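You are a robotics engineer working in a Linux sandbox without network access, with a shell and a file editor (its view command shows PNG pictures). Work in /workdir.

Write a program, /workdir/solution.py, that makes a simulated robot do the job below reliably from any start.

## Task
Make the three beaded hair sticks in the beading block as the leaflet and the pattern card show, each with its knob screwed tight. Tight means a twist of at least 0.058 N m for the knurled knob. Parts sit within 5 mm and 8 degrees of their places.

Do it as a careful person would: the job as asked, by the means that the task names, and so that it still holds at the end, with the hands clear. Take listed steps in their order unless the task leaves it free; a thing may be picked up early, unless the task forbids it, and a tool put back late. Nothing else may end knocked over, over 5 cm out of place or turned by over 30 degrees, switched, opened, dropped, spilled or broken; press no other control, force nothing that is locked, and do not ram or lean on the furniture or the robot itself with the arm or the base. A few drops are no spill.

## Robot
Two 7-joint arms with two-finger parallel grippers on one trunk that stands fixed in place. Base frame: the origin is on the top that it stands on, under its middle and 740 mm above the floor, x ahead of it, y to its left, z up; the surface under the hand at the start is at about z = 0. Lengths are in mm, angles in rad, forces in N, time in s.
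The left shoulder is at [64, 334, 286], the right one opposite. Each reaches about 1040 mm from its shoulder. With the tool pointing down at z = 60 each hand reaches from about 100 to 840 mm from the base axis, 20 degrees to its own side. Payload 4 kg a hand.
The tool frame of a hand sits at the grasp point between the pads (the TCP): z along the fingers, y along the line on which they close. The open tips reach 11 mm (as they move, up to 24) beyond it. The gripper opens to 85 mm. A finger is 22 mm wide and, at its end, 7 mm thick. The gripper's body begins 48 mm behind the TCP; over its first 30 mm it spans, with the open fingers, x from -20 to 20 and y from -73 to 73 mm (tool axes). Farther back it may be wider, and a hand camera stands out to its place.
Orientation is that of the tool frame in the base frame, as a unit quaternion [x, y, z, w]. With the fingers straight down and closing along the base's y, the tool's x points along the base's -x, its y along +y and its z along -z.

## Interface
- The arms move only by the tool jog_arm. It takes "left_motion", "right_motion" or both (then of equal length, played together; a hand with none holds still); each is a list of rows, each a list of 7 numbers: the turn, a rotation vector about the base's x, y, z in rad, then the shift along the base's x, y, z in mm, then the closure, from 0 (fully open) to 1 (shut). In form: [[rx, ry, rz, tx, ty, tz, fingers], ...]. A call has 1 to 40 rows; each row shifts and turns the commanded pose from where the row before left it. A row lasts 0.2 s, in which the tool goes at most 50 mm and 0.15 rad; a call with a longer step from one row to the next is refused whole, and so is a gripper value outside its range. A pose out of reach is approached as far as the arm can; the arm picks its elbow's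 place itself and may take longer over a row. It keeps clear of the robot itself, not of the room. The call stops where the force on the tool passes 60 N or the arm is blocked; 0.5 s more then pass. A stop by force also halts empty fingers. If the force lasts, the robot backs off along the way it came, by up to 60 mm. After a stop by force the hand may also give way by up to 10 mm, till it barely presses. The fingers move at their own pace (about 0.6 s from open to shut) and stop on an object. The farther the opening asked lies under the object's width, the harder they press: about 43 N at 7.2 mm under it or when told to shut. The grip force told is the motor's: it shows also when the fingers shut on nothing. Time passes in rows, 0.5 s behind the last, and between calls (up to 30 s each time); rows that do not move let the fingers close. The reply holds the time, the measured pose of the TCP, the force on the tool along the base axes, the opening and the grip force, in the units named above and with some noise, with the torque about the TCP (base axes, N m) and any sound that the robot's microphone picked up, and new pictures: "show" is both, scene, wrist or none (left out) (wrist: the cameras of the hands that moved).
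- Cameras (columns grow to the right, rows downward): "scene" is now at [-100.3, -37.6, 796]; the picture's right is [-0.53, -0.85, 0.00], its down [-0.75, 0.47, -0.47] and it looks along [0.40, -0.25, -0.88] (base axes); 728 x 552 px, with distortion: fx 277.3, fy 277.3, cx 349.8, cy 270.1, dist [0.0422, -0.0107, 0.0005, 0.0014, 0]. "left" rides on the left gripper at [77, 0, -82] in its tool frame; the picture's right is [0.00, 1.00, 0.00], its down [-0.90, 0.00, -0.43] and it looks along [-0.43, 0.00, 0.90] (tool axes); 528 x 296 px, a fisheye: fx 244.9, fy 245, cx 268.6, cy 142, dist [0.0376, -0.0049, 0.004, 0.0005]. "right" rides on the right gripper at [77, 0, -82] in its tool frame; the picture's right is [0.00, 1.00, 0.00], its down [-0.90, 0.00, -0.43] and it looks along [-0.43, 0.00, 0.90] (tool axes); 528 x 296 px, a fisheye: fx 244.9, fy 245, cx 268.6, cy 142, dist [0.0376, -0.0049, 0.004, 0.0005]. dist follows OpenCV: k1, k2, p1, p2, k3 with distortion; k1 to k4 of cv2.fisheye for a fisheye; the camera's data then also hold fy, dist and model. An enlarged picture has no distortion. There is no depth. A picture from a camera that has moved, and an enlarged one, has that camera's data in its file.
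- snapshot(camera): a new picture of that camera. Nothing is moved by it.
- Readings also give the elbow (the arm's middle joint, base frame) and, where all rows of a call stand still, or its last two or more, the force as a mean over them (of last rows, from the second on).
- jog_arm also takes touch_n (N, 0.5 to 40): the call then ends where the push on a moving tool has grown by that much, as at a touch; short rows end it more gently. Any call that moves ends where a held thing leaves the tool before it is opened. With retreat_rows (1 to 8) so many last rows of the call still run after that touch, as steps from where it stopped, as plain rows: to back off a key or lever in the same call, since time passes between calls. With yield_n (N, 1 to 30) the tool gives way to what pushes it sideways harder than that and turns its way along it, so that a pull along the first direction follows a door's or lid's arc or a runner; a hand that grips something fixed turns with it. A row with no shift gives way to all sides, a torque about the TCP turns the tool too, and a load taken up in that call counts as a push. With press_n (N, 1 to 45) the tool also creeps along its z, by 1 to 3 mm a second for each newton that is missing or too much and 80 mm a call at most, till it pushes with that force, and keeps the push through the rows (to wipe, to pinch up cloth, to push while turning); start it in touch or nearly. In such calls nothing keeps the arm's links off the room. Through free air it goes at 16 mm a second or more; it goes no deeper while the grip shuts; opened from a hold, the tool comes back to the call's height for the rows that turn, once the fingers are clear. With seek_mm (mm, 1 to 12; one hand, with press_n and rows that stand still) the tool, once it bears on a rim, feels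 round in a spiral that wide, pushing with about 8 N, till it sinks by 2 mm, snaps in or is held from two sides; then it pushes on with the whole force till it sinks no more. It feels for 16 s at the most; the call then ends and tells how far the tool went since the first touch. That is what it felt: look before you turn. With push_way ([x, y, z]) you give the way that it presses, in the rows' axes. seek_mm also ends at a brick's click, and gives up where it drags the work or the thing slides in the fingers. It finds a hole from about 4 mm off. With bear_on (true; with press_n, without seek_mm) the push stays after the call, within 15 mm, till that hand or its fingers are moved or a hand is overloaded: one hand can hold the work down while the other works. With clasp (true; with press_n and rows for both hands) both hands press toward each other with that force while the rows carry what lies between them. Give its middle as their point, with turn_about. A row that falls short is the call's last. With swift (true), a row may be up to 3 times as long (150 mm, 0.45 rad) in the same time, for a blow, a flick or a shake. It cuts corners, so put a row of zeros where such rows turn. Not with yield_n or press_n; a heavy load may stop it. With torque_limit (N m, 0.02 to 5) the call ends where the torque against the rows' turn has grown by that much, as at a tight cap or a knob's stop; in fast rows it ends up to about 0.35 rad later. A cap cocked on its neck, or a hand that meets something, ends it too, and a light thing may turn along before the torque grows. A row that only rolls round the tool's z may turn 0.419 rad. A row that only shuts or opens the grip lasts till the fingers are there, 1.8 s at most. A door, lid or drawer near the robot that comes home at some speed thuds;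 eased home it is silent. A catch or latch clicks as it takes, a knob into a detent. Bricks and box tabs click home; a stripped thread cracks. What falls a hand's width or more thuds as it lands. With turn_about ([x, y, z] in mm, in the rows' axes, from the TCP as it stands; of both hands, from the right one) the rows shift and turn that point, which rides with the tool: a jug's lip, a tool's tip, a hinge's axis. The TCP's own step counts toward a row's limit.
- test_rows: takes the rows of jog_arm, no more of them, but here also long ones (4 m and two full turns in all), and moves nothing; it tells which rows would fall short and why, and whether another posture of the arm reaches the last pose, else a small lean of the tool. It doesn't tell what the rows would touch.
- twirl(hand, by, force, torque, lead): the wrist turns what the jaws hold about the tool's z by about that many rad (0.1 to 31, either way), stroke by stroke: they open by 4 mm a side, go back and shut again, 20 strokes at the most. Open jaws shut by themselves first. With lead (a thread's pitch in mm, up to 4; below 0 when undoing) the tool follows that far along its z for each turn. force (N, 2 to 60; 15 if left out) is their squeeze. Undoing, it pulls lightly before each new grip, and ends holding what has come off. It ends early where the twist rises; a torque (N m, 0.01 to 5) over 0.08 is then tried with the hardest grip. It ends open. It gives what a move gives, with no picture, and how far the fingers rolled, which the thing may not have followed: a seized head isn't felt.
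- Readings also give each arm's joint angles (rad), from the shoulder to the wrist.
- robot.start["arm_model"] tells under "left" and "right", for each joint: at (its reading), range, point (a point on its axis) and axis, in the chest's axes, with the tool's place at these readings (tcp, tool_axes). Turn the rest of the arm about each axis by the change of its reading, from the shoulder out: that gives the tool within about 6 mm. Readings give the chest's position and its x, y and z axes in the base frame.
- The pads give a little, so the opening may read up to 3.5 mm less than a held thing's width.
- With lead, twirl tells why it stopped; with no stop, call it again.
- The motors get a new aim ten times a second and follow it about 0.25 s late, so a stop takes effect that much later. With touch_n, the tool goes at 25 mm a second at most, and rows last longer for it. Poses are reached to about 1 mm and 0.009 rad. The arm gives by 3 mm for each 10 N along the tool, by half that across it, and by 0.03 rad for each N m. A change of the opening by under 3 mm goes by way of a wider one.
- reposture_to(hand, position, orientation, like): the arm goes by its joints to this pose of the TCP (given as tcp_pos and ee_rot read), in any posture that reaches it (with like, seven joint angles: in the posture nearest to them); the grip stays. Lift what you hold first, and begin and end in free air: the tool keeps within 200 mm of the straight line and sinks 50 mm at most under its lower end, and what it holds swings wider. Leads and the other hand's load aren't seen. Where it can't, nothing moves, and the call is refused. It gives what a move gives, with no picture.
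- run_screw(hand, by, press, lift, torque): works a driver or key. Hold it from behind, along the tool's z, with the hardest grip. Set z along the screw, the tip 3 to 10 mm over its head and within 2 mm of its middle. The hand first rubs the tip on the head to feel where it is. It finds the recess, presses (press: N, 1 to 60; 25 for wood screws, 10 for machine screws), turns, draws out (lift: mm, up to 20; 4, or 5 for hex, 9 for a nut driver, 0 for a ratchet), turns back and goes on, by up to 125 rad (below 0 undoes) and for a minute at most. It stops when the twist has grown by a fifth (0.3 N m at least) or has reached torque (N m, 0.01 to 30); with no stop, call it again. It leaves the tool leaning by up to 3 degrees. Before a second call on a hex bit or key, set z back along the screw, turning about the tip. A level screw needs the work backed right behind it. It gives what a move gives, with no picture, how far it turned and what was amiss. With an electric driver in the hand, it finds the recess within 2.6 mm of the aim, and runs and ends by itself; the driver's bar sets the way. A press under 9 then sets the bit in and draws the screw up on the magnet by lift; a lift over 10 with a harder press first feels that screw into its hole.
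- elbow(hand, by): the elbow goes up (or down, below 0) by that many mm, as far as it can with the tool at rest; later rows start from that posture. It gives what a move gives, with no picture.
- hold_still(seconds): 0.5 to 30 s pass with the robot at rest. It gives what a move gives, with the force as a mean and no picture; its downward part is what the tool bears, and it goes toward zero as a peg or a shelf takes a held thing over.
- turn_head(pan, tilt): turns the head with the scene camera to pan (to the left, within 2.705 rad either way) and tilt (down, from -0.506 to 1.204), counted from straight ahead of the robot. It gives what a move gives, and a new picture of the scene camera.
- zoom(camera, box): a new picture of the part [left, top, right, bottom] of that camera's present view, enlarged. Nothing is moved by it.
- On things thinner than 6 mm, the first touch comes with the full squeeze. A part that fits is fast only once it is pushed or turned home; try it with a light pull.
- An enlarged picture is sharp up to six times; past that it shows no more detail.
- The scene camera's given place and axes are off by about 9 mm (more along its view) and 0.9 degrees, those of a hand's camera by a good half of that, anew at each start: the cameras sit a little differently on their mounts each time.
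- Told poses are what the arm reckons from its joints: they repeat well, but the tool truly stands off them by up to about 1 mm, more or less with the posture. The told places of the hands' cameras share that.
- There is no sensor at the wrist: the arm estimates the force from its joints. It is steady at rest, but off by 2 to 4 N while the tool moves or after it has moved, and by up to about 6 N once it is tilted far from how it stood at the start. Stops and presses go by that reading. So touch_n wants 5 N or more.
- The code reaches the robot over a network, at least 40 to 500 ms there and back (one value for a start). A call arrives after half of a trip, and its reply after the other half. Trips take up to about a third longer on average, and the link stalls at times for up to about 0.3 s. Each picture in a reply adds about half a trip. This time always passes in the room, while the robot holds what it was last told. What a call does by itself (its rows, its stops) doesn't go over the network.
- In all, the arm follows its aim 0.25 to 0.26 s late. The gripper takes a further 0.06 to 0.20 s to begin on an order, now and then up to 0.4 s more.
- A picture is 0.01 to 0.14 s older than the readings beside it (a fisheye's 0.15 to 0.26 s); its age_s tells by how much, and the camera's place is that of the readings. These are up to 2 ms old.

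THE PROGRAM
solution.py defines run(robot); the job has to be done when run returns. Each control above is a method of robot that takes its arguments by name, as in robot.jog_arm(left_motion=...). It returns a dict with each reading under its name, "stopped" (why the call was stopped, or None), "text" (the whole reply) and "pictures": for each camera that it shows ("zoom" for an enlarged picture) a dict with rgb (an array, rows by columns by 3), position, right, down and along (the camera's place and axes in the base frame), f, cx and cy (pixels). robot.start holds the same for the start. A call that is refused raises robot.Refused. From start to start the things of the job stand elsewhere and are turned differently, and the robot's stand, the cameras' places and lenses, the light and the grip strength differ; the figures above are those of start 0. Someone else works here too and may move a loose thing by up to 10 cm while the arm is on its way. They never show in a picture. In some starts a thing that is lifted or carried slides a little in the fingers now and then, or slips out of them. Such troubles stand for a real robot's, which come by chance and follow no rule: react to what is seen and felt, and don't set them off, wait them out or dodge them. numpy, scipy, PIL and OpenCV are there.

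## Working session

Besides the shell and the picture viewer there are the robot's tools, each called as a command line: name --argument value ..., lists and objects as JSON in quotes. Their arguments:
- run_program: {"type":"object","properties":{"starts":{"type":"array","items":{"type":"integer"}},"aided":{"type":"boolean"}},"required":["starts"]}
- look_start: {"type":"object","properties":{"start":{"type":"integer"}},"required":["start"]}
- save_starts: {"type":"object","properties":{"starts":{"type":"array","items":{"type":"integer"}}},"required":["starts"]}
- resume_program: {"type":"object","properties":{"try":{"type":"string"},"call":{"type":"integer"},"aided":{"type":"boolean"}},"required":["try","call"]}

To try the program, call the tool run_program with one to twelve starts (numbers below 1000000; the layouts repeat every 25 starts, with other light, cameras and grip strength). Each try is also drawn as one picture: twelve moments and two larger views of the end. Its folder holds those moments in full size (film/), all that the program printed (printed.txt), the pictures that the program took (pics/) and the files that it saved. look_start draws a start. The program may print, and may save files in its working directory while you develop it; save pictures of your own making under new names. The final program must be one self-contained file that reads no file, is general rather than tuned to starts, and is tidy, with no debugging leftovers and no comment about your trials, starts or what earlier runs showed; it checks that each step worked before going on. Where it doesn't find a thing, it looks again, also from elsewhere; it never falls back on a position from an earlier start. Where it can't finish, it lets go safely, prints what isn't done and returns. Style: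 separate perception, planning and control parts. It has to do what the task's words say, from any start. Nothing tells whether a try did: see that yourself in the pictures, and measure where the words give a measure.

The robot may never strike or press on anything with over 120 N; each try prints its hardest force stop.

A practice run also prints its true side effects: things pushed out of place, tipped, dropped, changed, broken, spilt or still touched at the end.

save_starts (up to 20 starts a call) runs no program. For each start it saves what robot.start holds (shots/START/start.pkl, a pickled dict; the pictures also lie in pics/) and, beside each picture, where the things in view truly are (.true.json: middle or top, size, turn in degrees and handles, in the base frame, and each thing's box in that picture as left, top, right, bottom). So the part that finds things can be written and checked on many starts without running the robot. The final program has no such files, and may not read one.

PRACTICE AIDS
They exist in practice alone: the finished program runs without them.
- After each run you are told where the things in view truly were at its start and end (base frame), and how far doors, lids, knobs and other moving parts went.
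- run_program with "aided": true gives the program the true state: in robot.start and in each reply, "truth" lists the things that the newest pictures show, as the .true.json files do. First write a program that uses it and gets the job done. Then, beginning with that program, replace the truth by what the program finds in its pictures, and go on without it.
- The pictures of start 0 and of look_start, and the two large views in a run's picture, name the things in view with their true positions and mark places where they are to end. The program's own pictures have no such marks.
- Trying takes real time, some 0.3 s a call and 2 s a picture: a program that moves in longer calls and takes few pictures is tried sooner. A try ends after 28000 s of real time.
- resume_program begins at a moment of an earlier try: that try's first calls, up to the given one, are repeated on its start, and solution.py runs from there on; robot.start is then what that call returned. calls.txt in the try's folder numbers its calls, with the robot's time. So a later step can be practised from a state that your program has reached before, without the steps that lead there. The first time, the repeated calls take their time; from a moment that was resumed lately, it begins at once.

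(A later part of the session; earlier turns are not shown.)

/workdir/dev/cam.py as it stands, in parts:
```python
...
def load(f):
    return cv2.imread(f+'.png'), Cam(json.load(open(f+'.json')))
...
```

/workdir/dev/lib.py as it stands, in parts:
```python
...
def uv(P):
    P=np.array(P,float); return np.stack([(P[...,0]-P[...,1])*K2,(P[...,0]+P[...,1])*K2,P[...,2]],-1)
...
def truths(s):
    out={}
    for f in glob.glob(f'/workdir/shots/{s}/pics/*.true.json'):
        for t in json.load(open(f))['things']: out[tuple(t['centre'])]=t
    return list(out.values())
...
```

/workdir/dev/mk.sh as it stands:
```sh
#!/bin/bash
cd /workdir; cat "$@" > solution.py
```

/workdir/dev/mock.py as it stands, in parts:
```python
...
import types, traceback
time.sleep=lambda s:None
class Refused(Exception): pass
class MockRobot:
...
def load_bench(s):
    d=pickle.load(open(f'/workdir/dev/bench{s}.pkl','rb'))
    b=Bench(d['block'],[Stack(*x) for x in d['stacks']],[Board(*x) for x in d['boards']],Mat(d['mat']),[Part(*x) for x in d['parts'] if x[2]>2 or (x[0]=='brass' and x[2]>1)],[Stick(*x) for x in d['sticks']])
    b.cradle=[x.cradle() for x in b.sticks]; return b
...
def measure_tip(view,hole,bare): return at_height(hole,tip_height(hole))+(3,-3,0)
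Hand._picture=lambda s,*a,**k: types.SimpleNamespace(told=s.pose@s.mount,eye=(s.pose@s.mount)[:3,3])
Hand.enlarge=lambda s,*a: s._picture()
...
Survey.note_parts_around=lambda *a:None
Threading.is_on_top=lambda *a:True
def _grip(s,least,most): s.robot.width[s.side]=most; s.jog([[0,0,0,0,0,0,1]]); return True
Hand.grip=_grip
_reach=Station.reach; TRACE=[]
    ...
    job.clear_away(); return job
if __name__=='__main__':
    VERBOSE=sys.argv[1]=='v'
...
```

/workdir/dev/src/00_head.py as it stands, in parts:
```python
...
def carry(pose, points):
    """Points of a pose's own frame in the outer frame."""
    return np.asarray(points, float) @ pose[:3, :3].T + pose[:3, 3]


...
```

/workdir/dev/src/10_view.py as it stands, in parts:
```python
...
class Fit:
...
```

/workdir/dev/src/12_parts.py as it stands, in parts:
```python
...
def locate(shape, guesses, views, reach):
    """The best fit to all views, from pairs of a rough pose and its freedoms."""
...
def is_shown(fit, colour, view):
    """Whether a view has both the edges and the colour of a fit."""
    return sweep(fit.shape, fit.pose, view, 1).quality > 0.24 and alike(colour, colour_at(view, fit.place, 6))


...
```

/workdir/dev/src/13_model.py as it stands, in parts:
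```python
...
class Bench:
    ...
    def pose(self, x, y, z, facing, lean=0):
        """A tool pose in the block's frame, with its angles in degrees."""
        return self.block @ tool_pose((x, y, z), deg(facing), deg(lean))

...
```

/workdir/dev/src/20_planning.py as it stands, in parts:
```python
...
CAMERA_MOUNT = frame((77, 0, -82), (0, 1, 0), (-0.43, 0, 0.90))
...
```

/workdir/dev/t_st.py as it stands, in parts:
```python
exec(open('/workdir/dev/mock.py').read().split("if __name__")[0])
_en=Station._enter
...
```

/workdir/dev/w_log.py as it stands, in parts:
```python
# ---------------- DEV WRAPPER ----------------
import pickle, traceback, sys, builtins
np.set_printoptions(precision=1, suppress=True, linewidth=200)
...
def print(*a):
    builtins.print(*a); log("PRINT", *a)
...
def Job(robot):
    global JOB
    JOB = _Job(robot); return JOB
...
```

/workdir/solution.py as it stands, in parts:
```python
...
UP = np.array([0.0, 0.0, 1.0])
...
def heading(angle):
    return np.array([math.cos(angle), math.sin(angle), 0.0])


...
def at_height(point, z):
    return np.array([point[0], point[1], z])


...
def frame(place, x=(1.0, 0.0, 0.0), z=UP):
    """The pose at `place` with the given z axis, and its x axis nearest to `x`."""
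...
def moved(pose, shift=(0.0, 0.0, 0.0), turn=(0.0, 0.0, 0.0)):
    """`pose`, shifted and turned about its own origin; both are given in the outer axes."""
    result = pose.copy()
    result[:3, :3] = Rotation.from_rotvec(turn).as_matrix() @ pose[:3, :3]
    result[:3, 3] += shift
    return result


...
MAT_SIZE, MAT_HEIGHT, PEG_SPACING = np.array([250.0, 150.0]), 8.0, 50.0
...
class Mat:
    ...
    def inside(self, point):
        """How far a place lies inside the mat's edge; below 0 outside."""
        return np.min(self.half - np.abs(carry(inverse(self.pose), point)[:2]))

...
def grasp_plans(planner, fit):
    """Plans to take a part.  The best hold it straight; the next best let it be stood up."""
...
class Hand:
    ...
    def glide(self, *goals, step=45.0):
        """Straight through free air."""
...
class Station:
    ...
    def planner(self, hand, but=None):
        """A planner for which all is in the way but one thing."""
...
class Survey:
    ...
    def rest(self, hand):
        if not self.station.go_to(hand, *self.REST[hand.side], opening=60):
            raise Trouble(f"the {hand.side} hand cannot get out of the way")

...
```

```bash
cd /workdir; python - <<'E'
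p='dev/mock.py'; s=open(p).read()
s=s.replace("s.pose@s.mount","s.pose@CAMERA_MOUNT").replace("time.sleep=lambda s:None\n","")
s=s.replace("Threading.is_on_top=lambda *a:True","Threading.is_on_top=lambda *a:True\ndef locate(shape,guesses,views,reach): return Fit(shape,guesses[0][0],1,1)\ndef is_shown(*a): return True")
open(p,'w').write(s)
E
(timeout 500 python dev/mock.py q 0 2>&1 | tail -5) & python - <<'E'
exec(open('/workdir/dev/lib.py').read())
for t in truths(2): print(t['name'],uv(t['centre']),{k:v for k,v in t.items() if k not in('name','centre','box')})
d=pickle.load(open('/workdir/dev/bench2.pkl','rb'))
for p,w in d['boards']: print(w,uv(p[:3,3]),uv(carry(p,(w,0,0))),uv(carry(p,(w/2,156,0))))
for s in range(20): 
    T=truths(s); print(s,sum('bead' in t['name'] and 'block' not in t['name'] and 'mat' not in t['name'] for t in T),sum('knob' in t['name'] for t in T),end=' | ')
E
wait
```

```text
hair stick [ 169.   -127.99   20.  ] {'size': [12.0, 12.0, 168.0], 'yaw': 45.0, 'tilt': 90, 'foot_top_z': [12.0, 27.0]}
cube bead [796.2  -97.58  15.  ] {'size': [20.0, 20.0, 14.0], 'yaw': 119.0, 'tilt': 0, 'foot_top_z': [8.0, 22.0]}
disc bead [ 900.15 -109.6     5.  ] {'size': [19.0, 19.0, 9.0], 'yaw': -175.0, 'tilt': 0, 'foot_top_z': [0.0, 9.0]}
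barrel bead [724.78  78.49   7.  ] {'size': [15.0, 15.0, 14.0], 'yaw': -116.0, 'tilt': 0, 'foot_top_z': [0.0, 14.0]}
hexagon bead [ 366.99 -103.94    6.  ] {'size': [16.0, 18.0, 12.0], 'yaw': -53.0, 'tilt': 0, 'foot_top_z': [0.0, 12.0]}
hair stick [169.  -79.9  20. ] {'size': [12.0, 12.0, 168.0], 'yaw': 45.0, 'tilt': 90, 'foot_top_z': [12.0, 27.0]}
barrel bead [ 550.13 -124.45    7.  ] {'size': [15.0, 15.0, 14.0], 'yaw': 26.0, 'tilt': 0, 'foot_top_z': [0.0, 14.0]}
hexagon bead [ 670.34 -203.65    6.  ] {'size': [16.0, 18.0, 12.0], 'yaw': -89.0, 'tilt': 0, 'foot_top_z': [0.0, 12.0]}
cube bead [352.85  26.16   7.  ] {'size': [20.0, 20.0, 14.0], 'yaw': -130.0, 'tilt': 0, 'foot_top_z': [0.0, 14.0]}
disc bead [ 499.92 -167.58    5.  ] {'size': [19.0, 19.0, 9.0], 'yaw': -54.0, 'tilt': 0, 'foot_top_z': [0.0, 9.0]}
hair stick [169.   -31.82  20.  ] {'size': [12.0, 12.0, 168.0], 'yaw': 45.0, 'tilt': 90, 'foot_top_z': [12.0, 27.0]}
disc bead [600.33  51.62   5.  ] {'size': [19.0, 19.0, 9.0], 'yaw': 84.0, 'tilt': 0, 'foot_top_z': [0.0, 9.0]}
cube bead [ 502.75 -102.53    7.  ] {'size': [20.0, 20.0, 14.0], 'yaw': 7.0, 'tilt': 0, 'foot_top_z': [0.0, 14.0]}
hexagon bead [ 431.34 -199.4     6.  ] {'size': [16.0, 18.0, 12.0], 'yaw': 116.0, 'tilt': 0, 'foot_top_z': [0.0, 12.0]}
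barrel bead [762.26  50.91   7.  ] {'size': [15.0, 15.0, 14.0], 'yaw': 179.0, 'tilt': 0, 'foot_top_z': [0.0, 14.0]}
knurled knob [518.31 149.2    8.  ] {'size': [14.0, 14.0, 15.0], 'yaw': 131.0, 'tilt': 0, 'foot_top_z': [0.0, 15.0]}
260 [558.45 140.09   0.  ] [815.82 103.24   0.  ] [698.17 198.71 135.2 ]
420 [68.08 88.01  0.  ] [488.07  84.8   -0.  ] [278.67 164.58 135.  ]
0 12 1 | 1 12 1 | 2 12 1 | 3 12 1 | 4 12 1 | 5 12 1 | 6 12 1 | 7 12 1 | 8 12 1 | 9 12 1 | 10 12 1 | 11 12 1 | 12 12 1 | 13 12 1 | 14 12 1 | 15 12 1 | 16 12 1 | 17 12 1 | 18 12 1 | 19 12 1 | == layout 0
   sim 990 cpu 69
```

```bash
cd /workdir; cat > dev/t_feas.py <<'E'
_m=open('/workdir/dev/mock.py').read(); exec(_m[:_m.index("if __name__")])
def setup(s,beads=2):
    robot=MockRobot(); job=Job(robot); b=job.station.bench=load_bench(s)
    for h in(job.station.left,job.station.right): h.glide(moved(h.aim,40*UP)); job.survey.rest(h)
    b.sticks=[]
    for k in b.stacks: k.standing=True; k.beads=beads
    return job,b
def best(job,hand,part,pose):
    p=next(grasp_plans(job.station.planner(hand,part),Fit(part.shape,pose,1,1)),None)
    if p is None: return None
    e=p.way[-1]; return f'l{math.degrees(math.atan2(e[2,0],-e[2,2])):.0f}c{p.cost:.0f}'
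if __name__=='__main__':
  for s in map(int,sys.argv[1:]):
    job,b=setup(s); print('== layout',s,len(b.parts),flush=True)
    for part in b.parts:
        sh=part.shape; z=MAT_HEIGHT*(b.mat.inside(part.place)>0); out=[]
        for yaw in np.arange(0,sh.pitch-.01,sh.pitch/3) if not sh.is_round else [0]:
            pose=frame(at_height(part.place,z+sh.height/2),heading(yaw))
            r=best(job,job.station.right,part,pose)
            out.append(r or 'LEFT:'+str(best(job,job.station.left,part,pose)))
        if any(not o.startswith('l0c') or int(o[3:])>9 for o in out): print('  ',part.colour,part.votes,uv(part.place)[:2].round(),out,flush=True)
E
nohup python dev/t_feas.py 0 1 2 3 4 5 > dev/feas_a.txt 2>&1 &
nohup python dev/t_feas.py 6 7 8 9 10 11 > dev/feas_b.txt 2>&1 &
dev/mk.sh dev/src/*.py dev/w_log.py; python -c "import ast;ast.parse(open('solution.py').read())"
```

```text
(no output)
```

run_program --starts '[0,1,9,17]' --aided true

```text
start 0: the program ran to its end; ended at 0 s after 0 calls; force stops 0; side effects: none; picture: runs/025_start0/film.png
truly, at the start (base frame, mm): hair stick middle [29.0, -210.0, 20.0], turned 45.0 degrees; cube bead middle [311.0, -245.0, 7.0], turned -130.0 degrees; disc bead middle [169.0, -393.0, 5.0], turned -77.0 degrees; barrel bead middle [288.0, -425.0, 7.0], turned -44.0 degrees; hexagon bead middle [364.0, -455.0, 8.0], turned -155.0 degrees; hair stick middle [63.0, -176.0, 20.0], turned 45.0 degrees; barrel bead middle [195.0, -552.0, 7.0], turned 27.0 degrees; hexagon bead middle [535.0, -750.0, 6.0], turned -71.0 degrees; cube bead middle [501.0, -459.0, 7.0], turned -56.0 degrees; disc bead middle [129.0, -284.0, 5.0], turned 165.0 degrees; hair stick middle [97.0, -142.0, 20.0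], turned 45.0 degrees; disc bead middle [402.0, -446.0, 13.0], turned 44.0 degrees; cube bead middle [547.0, -474.0, 7.0], turned 110.0 degrees; hexagon bead middle [198.0, -482.0, 6.0], turned 57.0 degrees; barrel bead middle [630.0, -677.0, 7.0], turned -158.0 degrees; knurled knob middle [170.0, -514.0, 8.0], turned -144.0 degrees
truly, at the end (base frame, mm): hair stick middle [29.0, -210.0, 20.0], turned 45.0 degrees; cube bead middle [311.0, -245.0, 7.0], turned -130.0 degrees; disc bead middle [169.0, -393.0, 5.0], turned -77.0 degrees; barrel bead middle [288.0, -425.0, 7.0], turned -44.0 degrees; hexagon bead middle [364.0, -455.0, 8.0], turned -155.0 degrees; hair stick middle [63.0, -176.0, 20.0], turned 45.0 degrees; barrel bead middle [195.0, -552.0, 7.0], turned 27.0 degrees; hexagon bead middle [535.0, -750.0, 6.0], turned -71.0 degrees; cube bead middle [501.0, -459.0, 7.0], turned -56.0 degrees; disc bead middle [129.0, -284.0, 5.0], turned 165.0 degrees; hair stick middle [97.0, -142.0, 20.0], turned 45.0 degrees; disc bead middle [402.0, -446.0, 13.0], turned 44.0 degrees; cube bead middle [547.0, -474.0, 7.0], turned 110.0 degrees; hexagon bead middle [198.0, -482.0, 6.0], turned 57.0 degrees; barrel bead middle [630.0, -677.0, 7.0], turned -158.0 degrees; knurled knob middle [170.0, -514.0, 8.0], turned -144.0 degrees
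Traceback (most recent call last):
  File "solution.py", line 2456, in guarded
    try: f(Proxy(robot))
           ~~~~~^^^^^^^
  File "solution.py", line 2371, in __init__
    self._r, self.start, self.Refused, self.n, self.cpu, self.truth, self.t = robot, robot.start, robot.Refused, 0, time.process_time(), None, 0
                                                                                                                    ^^^^
NameError: name 'time' is not defined. Did you forget to import 'time'?

start 1: the program ran to its end; ended at 0 s after 0 calls; force stops 0; side effects: none; picture: runs/025_start1/film.png
truly, at the start (base frame, mm): hair stick middle [29.0, -210.0, 20.0], turned 45.0 degrees; cube bead middle [366.0, -676.0, 7.0], turned -113.0 degrees; disc bead middle [487.0, -438.0, 5.0], turned -91.0 degrees; barrel bead middle [405.0, -338.0, 7.0], turned 66.0 degrees; hexagon bead middle [553.0, -670.0, 6.0], turned -13.0 degrees; hair stick middle [63.0, -176.0, 20.0], turned 45.0 degrees; barrel bead middle [341.0, -465.0, 7.0], turned 161.0 degrees; hexagon bead middle [455.0, -408.0, 6.0], turned 97.0 degrees; cube bead middle [452.0, -519.0, 15.0], turned -36.0 degrees; disc bead middle [605.0, -551.0, 5.0], turned 34.0 degrees; hair stick middle [97.0, -142.0, 20.0], turned 45.0 degrees; disc bead middle [183.0, -391.0, 5.0], turned 108.0 degrees; cube bead middle [278.0, -204.0, 7.0], turned 17.0 degrees; hexagon bead middle [299.0, -478.0, 6.0], turned 64.0 degrees; barrel bead middle [626.0, -665.0, 7.0], turned 147.0 degrees; knurled knob middle [284.0, -634.0, 8.0], turned -39.0 degrees
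truly, at the end (base frame, mm): hair stick middle [29.0, -210.0, 20.0], turned 45.0 degrees; cube bead middle [366.0, -676.0, 7.0], turned -113.0 degrees; disc bead middle [487.0, -438.0, 5.0], turned -91.0 degrees; barrel bead middle [405.0, -338.0, 7.0], turned 66.0 degrees; hexagon bead middle [553.0, -670.0, 6.0], turned -13.0 degrees; hair stick middle [63.0, -176.0, 20.0], turned 45.0 degrees; barrel bead middle [341.0, -465.0, 7.0], turned 161.0 degrees; hexagon bead middle [455.0, -408.0, 6.0], turned 97.0 degrees; cube bead middle [452.0, -519.0, 15.0], turned -36.0 degrees; disc bead middle [605.0, -551.0, 5.0], turned 34.0 degrees; hair stick middle [97.0, -142.0, 20.0], turned 45.0 degrees; disc bead middle [183.0, -391.0, 5.0], turned 108.0 degrees; cube bead middle [278.0, -204.0, 7.0], turned 17.0 degrees; hexagon bead middle [299.0, -478.0, 6.0], turned 64.0 degrees; barrel bead middle [626.0, -665.0, 7.0], turned 147.0 degrees; knurled knob middle [284.0, -634.0, 8.0], turned -39.0 degrees
Traceback (most recent call last):
  File "solution.py", line 2456, in guarded
    try: f(Proxy(robot))
           ~~~~~^^^^^^^
  File "solution.py", line 2371, in __init__
    self._r, self.start, self.Refused, self.n, self.cpu, self.truth, self.t = robot, robot.start, robot.Refused, 0, time.process_time(), None, 0
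                                                                                                                    ^^^^
NameError: name 'time' is not defined. Did you forget to import 'time'?

start 9: the program ran to its end; ended at 0 s after 0 calls; force stops 0; side effects: none; picture: runs/025_start9/film.png
truly, at the start (base frame, mm): hair stick middle [29.0, -210.0, 20.0], turned 45.0 degrees; cube bead middle [219.0, -347.0, 7.0], turned 125.0 degrees; disc bead middle [277.0, -479.0, 5.0], turned -53.0 degrees; barrel bead middle [473.0, -780.0, 7.0], turned 153.0 degrees; hexagon bead middle [701.0, -556.0, 6.0], turned -84.0 degrees; hair stick middle [63.0, -176.0, 20.0], turned 45.0 degrees; barrel bead middle [181.0, -321.0, 7.0], turned -121.0 degrees; hexagon bead middle [415.0, -329.0, 6.0], turned 117.0 degrees; cube bead middle [644.0, -698.0, 7.0], turned 124.0 degrees; disc bead middle [602.0, -540.0, 5.0], turned -64.0 degrees; hair stick middle [97.0, -142.0, 20.0], turned 45.0 degrees; disc bead middle [503.0, -464.0, 5.0], turned 0.0 degrees; cube bead middle [470.0, -388.0, 7.0], turned -95.0 degrees; hexagon bead middle [621.0, -597.0, 6.0], turned 18.0 degrees; barrel bead middle [354.0, -441.0, 7.0], turned -14.0 degrees; knurled knob middle [443.0, -543.0, 16.0], turned -110.0 degrees
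truly, at the end (base frame, mm): hair stick middle [29.0, -210.0, 20.0], turned 45.0 degrees; cube bead middle [219.0, -347.0, 7.0], turned 125.0 degrees; disc bead middle [277.0, -479.0, 5.0], turned -53.0 degrees; barrel bead middle [473.0, -780.0, 7.0], turned 153.0 degrees; hexagon bead middle [701.0, -556.0, 6.0], turned -84.0 degrees; hair stick middle [63.0, -176.0, 20.0], turned 45.0 degrees; barrel bead middle [181.0, -321.0, 7.0], turned -121.0 degrees; hexagon bead middle [415.0, -329.0, 6.0], turned 117.0 degrees; cube bead middle [644.0, -698.0, 7.0], turned 124.0 degrees; disc bead middle [602.0, -540.0, 5.0], turned -64.0 degrees; hair stick middle [97.0, -142.0, 20.0], turned 45.0 degrees; disc bead middle [503.0, -464.0, 5.0], turned 0.0 degrees; cube bead middle [470.0, -388.0, 7.0], turned -95.0 degrees; hexagon bead middle [621.0, -597.0, 6.0], turned 18.0 degrees; barrel bead middle [354.0, -441.0, 7.0], turned -14.0 degrees; knurled knob middle [443.0, -543.0, 16.0], turned -110.0 degrees
Traceback (most recent call last):
  File "solution.py", line 2456, in guarded
    try: f(Proxy(robot))
           ~~~~~^^^^^^^
  File "solution.py", line 2371, in __init__
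    self._r, self.start, self.Refused, self.n, self.cpu, self.truth, self.t = robot, robot.start, robot.Refused, 0, time.process_time(), None, 0
                                                                                                                    ^^^^
NameError: name 'time' is not defined. Did you forget to import 'time'?

start 17: the program ran to its end; ended at 0 s after 0 calls; force stops 0; side effects: none; picture: runs/025_start17/film.png
truly, at the start (base frame, mm): hair stick middle [29.0, -210.0, 20.0], turned 45.0 degrees; cube bead middle [613.0, -654.0, 7.0], turned 6.0 degrees; disc bead middle [411.0, -522.0, 13.0], turned -40.0 degrees; barrel bead middle [415.0, -346.0, 7.0], turned -12.0 degrees; hexagon bead middle [297.0, -487.0, 6.0], turned -87.0 degrees; hair stick middle [63.0, -176.0, 20.0], turned 45.0 degrees; barrel bead middle [337.0, -634.0, 7.0], turned 36.0 degrees; hexagon bead middle [569.0, -545.0, 6.0], turned 114.0 degrees; cube bead middle [356.0, -305.0, 7.0], turned 64.0 degrees; disc bead middle [253.0, -420.0, 5.0], turned 173.0 degrees; hair stick middle [97.0, -142.0, 20.0], turned 45.0 degrees; disc bead middle [460.0, -473.0, 9.0], turned 180.0 degrees; cube bead middle [505.0, -640.0, 15.0], turned -78.0 degrees; hexagon bead middle [322.0, -598.0, 6.0], turned 35.0 degrees; barrel bead middle [377.0, -723.0, 7.0], turned 171.0 degrees; knurled knob middle [234.0, -591.0, 8.0], turned 15.0 degrees
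truly, at the end (base frame, mm): hair stick middle [29.0, -210.0, 20.0], turned 45.0 degrees; cube bead middle [613.0, -654.0, 7.0], turned 6.0 degrees; disc bead middle [411.0, -522.0, 13.0], turned -40.0 degrees; barrel bead middle [415.0, -346.0, 7.0], turned -12.0 degrees; hexagon bead middle [297.0, -487.0, 6.0], turned -87.0 degrees; hair stick middle [63.0, -176.0, 20.0], turned 45.0 degrees; barrel bead middle [337.0, -634.0, 7.0], turned 36.0 degrees; hexagon bead middle [569.0, -545.0, 6.0], turned 114.0 degrees; cube bead middle [356.0, -305.0, 7.0], turned 64.0 degrees; disc bead middle [253.0, -420.0, 5.0], turned 173.0 degrees; hair stick middle [97.0, -142.0, 20.0], turned 45.0 degrees; disc bead middle [460.0, -473.0, 9.0], turned 180.0 degrees; cube bead middle [505.0, -640.0, 15.0], turned -78.0 degrees; hexagon bead middle [322.0, -598.0, 6.0], turned 35.0 degrees; barrel bead middle [377.0, -723.0, 7.0], turned 171.0 degrees; knurled knob middle [234.0, -591.0, 8.0], turned 15.0 degrees
Traceback (most recent call last):
  File "solution.py", line 2456, in guarded
    try: f(Proxy(robot))
           ~~~~~^^^^^^^
  File "solution.py", line 2371, in __init__
    self._r, self.start, self.Refused, self.n, self.cpu, self.truth, self.t = robot, robot.start, robot.Refused, 0, time.process_time(), None, 0
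                                                                                                                    ^^^^
NameError: name 'time' is not defined. Did you forget to import 'time'?
```

```bash
cd /workdir; sed -i 's/^import pickle, traceback, sys, builtins/import pickle, traceback, sys, builtins, time/' dev/w_log.py; dev/mk.sh dev/src/*.py dev/w_log.py; python -m pyflakes solution.py 2>/dev/null | head; python -c "
import ast,builtins,symtable
src=open('solution.py').read(); g={}; exec(compile(src,'s','exec'),g)
def walk(t):
    for s in t.get_symbols():
        if s.is_global() and s.is_referenced() and s.get_name() not in g and not hasattr(builtins,s.get_name()): print('undefined',s.get_name(),t.get_name())
    for c in t.get_children(): walk(c)
walk(symtable.symtable(src,'s','exec'))
"
```

```text
undefined k top
undefined JOB _true
undefined JOB persist
undefined JOB Job
```

```bash
cd /workdir; cat > dev/mk.sh <<'E'
#!/bin/bash
cd /workdir; cat "$@" > solution.py
python - <<'P'
import builtins,symtable
src=open('solution.py').read(); g={}; exec(compile(src,'s','exec'),g)
def walk(t):
    for s in t.get_symbols():
        if s.is_global() and s.is_referenced() and s.get_name() not in g and not hasattr(builtins,s.get_name()) and s.get_name()!='JOB' and t.get_name()!='top': print('undefined',s.get_name(),t.get_name())
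    for c in t.get_children(): walk(c)
walk(symtable.symtable(src,'s','exec'))
P
E
dev/mk.sh dev/src/*.py dev/w_log.py
```

```text
(no output)
```

run_program --starts '[0,1,9,17]' --aided true

```text
start 0: the program ran to its end; ended at 459 s after 310 calls; force stops 0; side effects: sticks bead hexagon is still touched; picture: runs/026_start0/film.png
truly, at the start (base frame, mm): hair stick middle [29.0, -210.0, 20.0], turned 45.0 degrees; cube bead middle [311.0, -245.0, 7.0], turned -130.0 degrees; disc bead middle [169.0, -393.0, 5.0], turned -77.0 degrees; barrel bead middle [288.0, -425.0, 7.0], turned -44.0 degrees; hexagon bead middle [364.0, -455.0, 8.0], turned -155.0 degrees; hair stick middle [63.0, -176.0, 20.0], turned 45.0 degrees; barrel bead middle [195.0, -552.0, 7.0], turned 27.0 degrees; hexagon bead middle [535.0, -750.0, 6.0], turned -71.0 degrees; cube bead middle [501.0, -459.0, 7.0], turned -56.0 degrees; disc bead middle [129.0, -284.0, 5.0], turned 165.0 degrees; hair stick middle [97.0, -142.0, 20.0], turned 45.0 degrees; disc bead middle [402.0, -446.0, 13.0], turned 44.0 degrees; cube bead middle [547.0, -474.0, 7.0], turned 110.0 degrees; hexagon bead middle [198.0, -482.0, 6.0], turned 57.0 degrees; barrel bead middle [630.0, -677.0, 7.0], turned -158.0 degrees; knurled knob middle [170.0, -514.0, 8.0], turned -144.0 degrees
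truly, at the end (base frame, mm): hair stick middle [276.0, -333.0, 89.0], turned -20.0 degrees; cube bead middle [311.0, -245.0, 7.0], turned -130.0 degrees; disc bead middle [223.0, -275.0, 135.0], turned -150.0 degrees; barrel bead middle [288.0, -425.0, 7.0], turned -44.0 degrees; hexagon bead middle [426.0, -531.0, 147.0], turned -132.0 degrees; hair stick middle [329.0, -386.0, 89.0], turned -35.0 degrees; barrel bead middle [276.0, -333.0, 124.0], turned 72.0 degrees; cube bead middle [223.0, -276.0, 124.0], turned -44.0 degrees; disc bead middle [129.0, -284.0, 5.0], turned 165.0 degrees; hair stick middle [223.0, -277.0, 89.0], turned -62.0 degrees; disc bead middle [329.0, -385.0, 122.0], turned 59.0 degrees; cube bead middle [547.0, -474.0, 7.0], turned 110.0 degrees; hexagon bead middle [198.0, -482.0, 6.0], turned 57.0 degrees; barrel bead middle [630.0, -677.0, 7.0], turned -158.0 degrees; knurled knob middle [170.0, -514.0, 8.0], turned -144.0 degrees; knurled knob middle [353.0, -659.0, 8.0], turned -40.0 degrees
trying again: the right hand has no way to where it is needed
trying again: the right hand has no way to where it is needed
trying again: the right hand has no way to where it is needed
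trying again: the right hand has no way to where it is needed
trying again: the right hand has no way to where it is needed
trying again: the right hand has no way to where it is needed
trying again: the right hand has no way to where it is needed
giving up: the right hand has no way to where it is needed
trying again: the right hand has no way to where it is needed
the right hand stays where it is: the right hand has no way to where it is needed
stick 1 is not done: the pink bead is not on, the yellow bead is not on, its knob is not tight
stick 2 is not done: the yellow bead is not on, the teal bead is not on, the red bead is not on, its knob is not tight
stick 3 is not done: the blue bead is not on, the green bead is not on, the pink bead is not on, its knob is not tight

start 1: the program ran to its end; ended at 1085 s after 632 calls; force stops 0; side effects: none; picture: runs/026_start1/film.png
truly, at the start (base frame, mm): hair stick middle [29.0, -210.0, 20.0], turned 45.0 degrees; cube bead middle [366.0, -676.0, 7.0], turned -113.0 degrees; disc bead middle [487.0, -438.0, 5.0], turned -91.0 degrees; barrel bead middle [405.0, -338.0, 7.0], turned 66.0 degrees; hexagon bead middle [553.0, -670.0, 6.0], turned -13.0 degrees; hair stick middle [63.0, -176.0, 20.0], turned 45.0 degrees; barrel bead middle [341.0, -465.0, 7.0], turned 161.0 degrees; hexagon bead middle [455.0, -408.0, 6.0], turned 97.0 degrees; cube bead middle [452.0, -519.0, 15.0], turned -36.0 degrees; disc bead middle [605.0, -551.0, 5.0], turned 34.0 degrees; hair stick middle [97.0, -142.0, 20.0], turned 45.0 degrees; disc bead middle [183.0, -391.0, 5.0], turned 108.0 degrees; cube bead middle [278.0, -204.0, 7.0], turned 17.0 degrees; hexagon bead middle [299.0, -478.0, 6.0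], turned 64.0 degrees; barrel bead middle [626.0, -665.0, 7.0], turned 147.0 degrees; knurled knob middle [284.0, -634.0, 8.0], turned -39.0 degrees
truly, at the end (base frame, mm): hair stick middle [277.0, -332.0, 89.0], turned -19.0 degrees; cube bead middle [279.0, -331.0, 150.0], turned -45.0 degrees; disc bead middle [223.0, -277.0, 135.0], turned -118.0 degrees; barrel bead middle [321.0, -385.0, 159.0], turned 67.0 degrees; hexagon bead middle [279.0, -332.0, 137.0], turned -16.0 degrees; hair stick middle [326.0, -385.0, 89.0], turned -30.0 degrees; barrel bead middle [279.0, -332.0, 124.0], turned -153.0 degrees; hexagon bead middle [223.0, -277.0, 160.0], turned 149.0 degrees; cube bead middle [223.0, -278.0, 124.0], turned -59.0 degrees; disc bead middle [279.0, -331.0, 161.0], turned 49.0 degrees; hair stick middle [223.0, -278.0, 89.0], turned -76.0 degrees; disc bead middle [323.0, -385.0, 121.0], turned 136.0 degrees; cube bead middle [323.0, -385.0, 133.0], turned -44.0 degrees; hexagon bead middle [322.0, -385.0, 146.0], turned 106.0 degrees; barrel bead middle [223.0, -278.0, 147.0], turned -168.0 degrees; knurled knob middle [284.0, -634.0, 8.0], turned -39.0 degrees
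trying again: the teal part is not where it was
trying again: the pink part is not where it was
trying again: the pink part is not where it was
trying again: the pink part is not where it was
trying again: the pink part is not where it was
n dumps
    return _default_encoder.encode(obj)
           ~~~~~~~~~~~~~~~~~~~~~~~^^^^^
    chunks = self.iterencode(o, _one_shot=True)
    return _iterencode(o, 0)
    raise TypeError(f'Object of type {o.__class__.__name__} '
                    f'is not JSON serializable')
TypeError: Object of type bool is not JSON serializable

start 9: the program ran to its end; ended at 1475 s after 650 calls; force stops 0; side effects: none; picture: runs/026_start9/film.png
truly, at the start (base frame, mm): hair stick middle [29.0, -210.0, 20.0], turned 45.0 degrees; cube bead middle [219.0, -347.0, 7.0], turned 125.0 degrees; disc bead middle [277.0, -479.0, 5.0], turned -53.0 degrees; barrel bead middle [473.0, -780.0, 7.0], turned 153.0 degrees; hexagon bead middle [701.0, -556.0, 6.0], turned -84.0 degrees; hair stick middle [63.0, -176.0, 20.0], turned 45.0 degrees; barrel bead middle [181.0, -321.0, 7.0], turned -121.0 degrees; hexagon bead middle [415.0, -329.0, 6.0], turned 117.0 degrees; cube bead middle [644.0, -698.0, 7.0], turned 124.0 degrees; disc bead middle [602.0, -540.0, 5.0], turned -64.0 degrees; hair stick middle [97.0, -142.0, 20.0], turned 45.0 degrees; disc bead middle [503.0, -464.0, 5.0], turned 0.0 degrees; cube bead middle [470.0, -388.0, 7.0], turned -95.0 degrees; hexagon bead middle [621.0, -597.0, 6.0], turned 18.0 degrees; barrel bead middle [354.0, -441.0, 7.0], turned -14.0 degrees; knurled knob middle [443.0, -543.0, 16.0], turned -110.0 degrees
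truly, at the end (base frame, mm): hair stick middle [274.0, -332.0, 89.0], turned -21.0 degrees; cube bead middle [223.0, -275.0, 124.0], turned -64.0 degrees; disc bead middle [326.0, -388.0, 121.0], turned -53.0 degrees; barrel bead middle [325.0, -389.0, 159.0], turned -162.0 degrees; hexagon bead middle [222.0, -273.0, 160.0], turned 65.0 degrees; hair stick middle [327.0, -387.0, 89.0], turned -30.0 degrees; barrel bead middle [273.0, -332.0, 124.0], turned -107.0 degrees; hexagon bead middle [273.0, -332.0, 137.0], turned 104.0 degrees; cube bead middle [273.0, -332.0, 150.0], turned 134.0 degrees; disc bead middle [273.0, -332.0, 162.0], turned -34.0 degrees; hair stick middle [223.0, -277.0, 89.0], turned 116.0 degrees; disc bead middle [222.0, -274.0, 135.0], turned 173.0 degrees; cube bead middle [325.0, -388.0, 133.0], turned -135.0 degrees; hexagon bead middle [325.0, -389.0, 146.0], turned 105.0 degrees; barrel bead middle [222.0, -274.0, 147.0], turned -167.0 degrees; knurled knob middle [443.0, -543.0, 16.0], turned -110.0 degrees
trying again: the knob does not get tight
trying again: the knob does not get tight
n dumps
    return _default_encoder.encode(obj)
           ~~~~~~~~~~~~~~~~~~~~~~~^^^^^
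    chunks = self.iterencode(o, _one_shot=True)
    return _iterencode(o, 0)
    raise TypeError(f'Object of type {o.__class__.__name__} '
                    f'is not JSON serializable')
TypeError: Object of type bool is not JSON serializable

start 17: the program ran to its end; ended at 1100 s after 629 calls; force stops 0; side effects: none; picture: runs/026_start17/film.png
truly, at the start (base frame, mm): hair stick middle [29.0, -210.0, 20.0], turned 45.0 degrees; cube bead middle [613.0, -654.0, 7.0], turned 6.0 degrees; disc bead middle [411.0, -522.0, 13.0], turned -40.0 degrees; barrel bead middle [415.0, -346.0, 7.0], turned -12.0 degrees; hexagon bead middle [297.0, -487.0, 6.0], turned -87.0 degrees; hair stick middle [63.0, -176.0, 20.0], turned 45.0 degrees; barrel bead middle [337.0, -634.0, 7.0], turned 36.0 degrees; hexagon bead middle [569.0, -545.0, 6.0], turned 114.0 degrees; cube bead middle [356.0, -305.0, 7.0], turned 64.0 degrees; disc bead middle [253.0, -420.0, 5.0], turned 173.0 degrees; hair stick middle [97.0, -142.0, 20.0], turned 45.0 degrees; disc bead middle [460.0, -473.0, 9.0], turned 180.0 degrees; cube bead middle [505.0, -640.0, 15.0], turned -78.0 degrees; hexagon bead middle [322.0, -598.0, 6.0], turned 35.0 degrees; barrel bead middle [377.0, -723.0, 7.0], turned 171.0 degrees; knurled knob middle [234.0, -591.0, 8.0], turned 15.0 degrees
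truly, at the end (base frame, mm): hair stick middle [279.0, -332.0, 89.0], turned -30.0 degrees; cube bead middle [283.0, -332.0, 150.0], turned 46.0 degrees; disc bead middle [330.0, -387.0, 122.0], turned -9.0 degrees; barrel bead middle [331.0, -387.0, 159.0], turned 3.0 degrees; hexagon bead middle [282.0, -332.0, 137.0], turned -72.0 degrees; hair stick middle [330.0, -386.0, 89.0], turned -40.0 degrees; barrel bead middle [281.0, -332.0, 124.0], turned 78.0 degrees; hexagon bead middle [221.0, -277.0, 160.0], turned 104.0 degrees; cube bead middle [221.0, -277.0, 124.0], turned 47.0 degrees; disc bead middle [284.0, -332.0, 161.0], turned 174.0 degrees; hair stick middle [222.0, -278.0, 89.0], turned -60.0 degrees; disc bead middle [221.0, -277.0, 135.0], turned -130.0 degrees; cube bead middle [331.0, -387.0, 133.0], turned -46.0 degrees; hexagon bead middle [330.0, -387.0, 146.0], turned 44.0 degrees; barrel bead middle [221.0, -277.0, 147.0], turned -175.0 degrees; knurled knob middle [234.0, -591.0, 8.0], turned 15.0 degrees
trying again: the pink part is not where it was
trying again: the pink part is not where it was
trying again: the pink part is not where it was
trying again: the pink part is not where it was
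n dumps
    return _default_encoder.encode(obj)
           ~~~~~~~~~~~~~~~~~~~~~~~^^^^^
    chunks = self.iterencode(o, _one_shot=True)
    return _iterencode(o, 0)
    raise TypeError(f'Object of type {o.__class__.__name__} '
                    f'is not JSON serializable')
TypeError: Object of type bool is not JSON serializable
```

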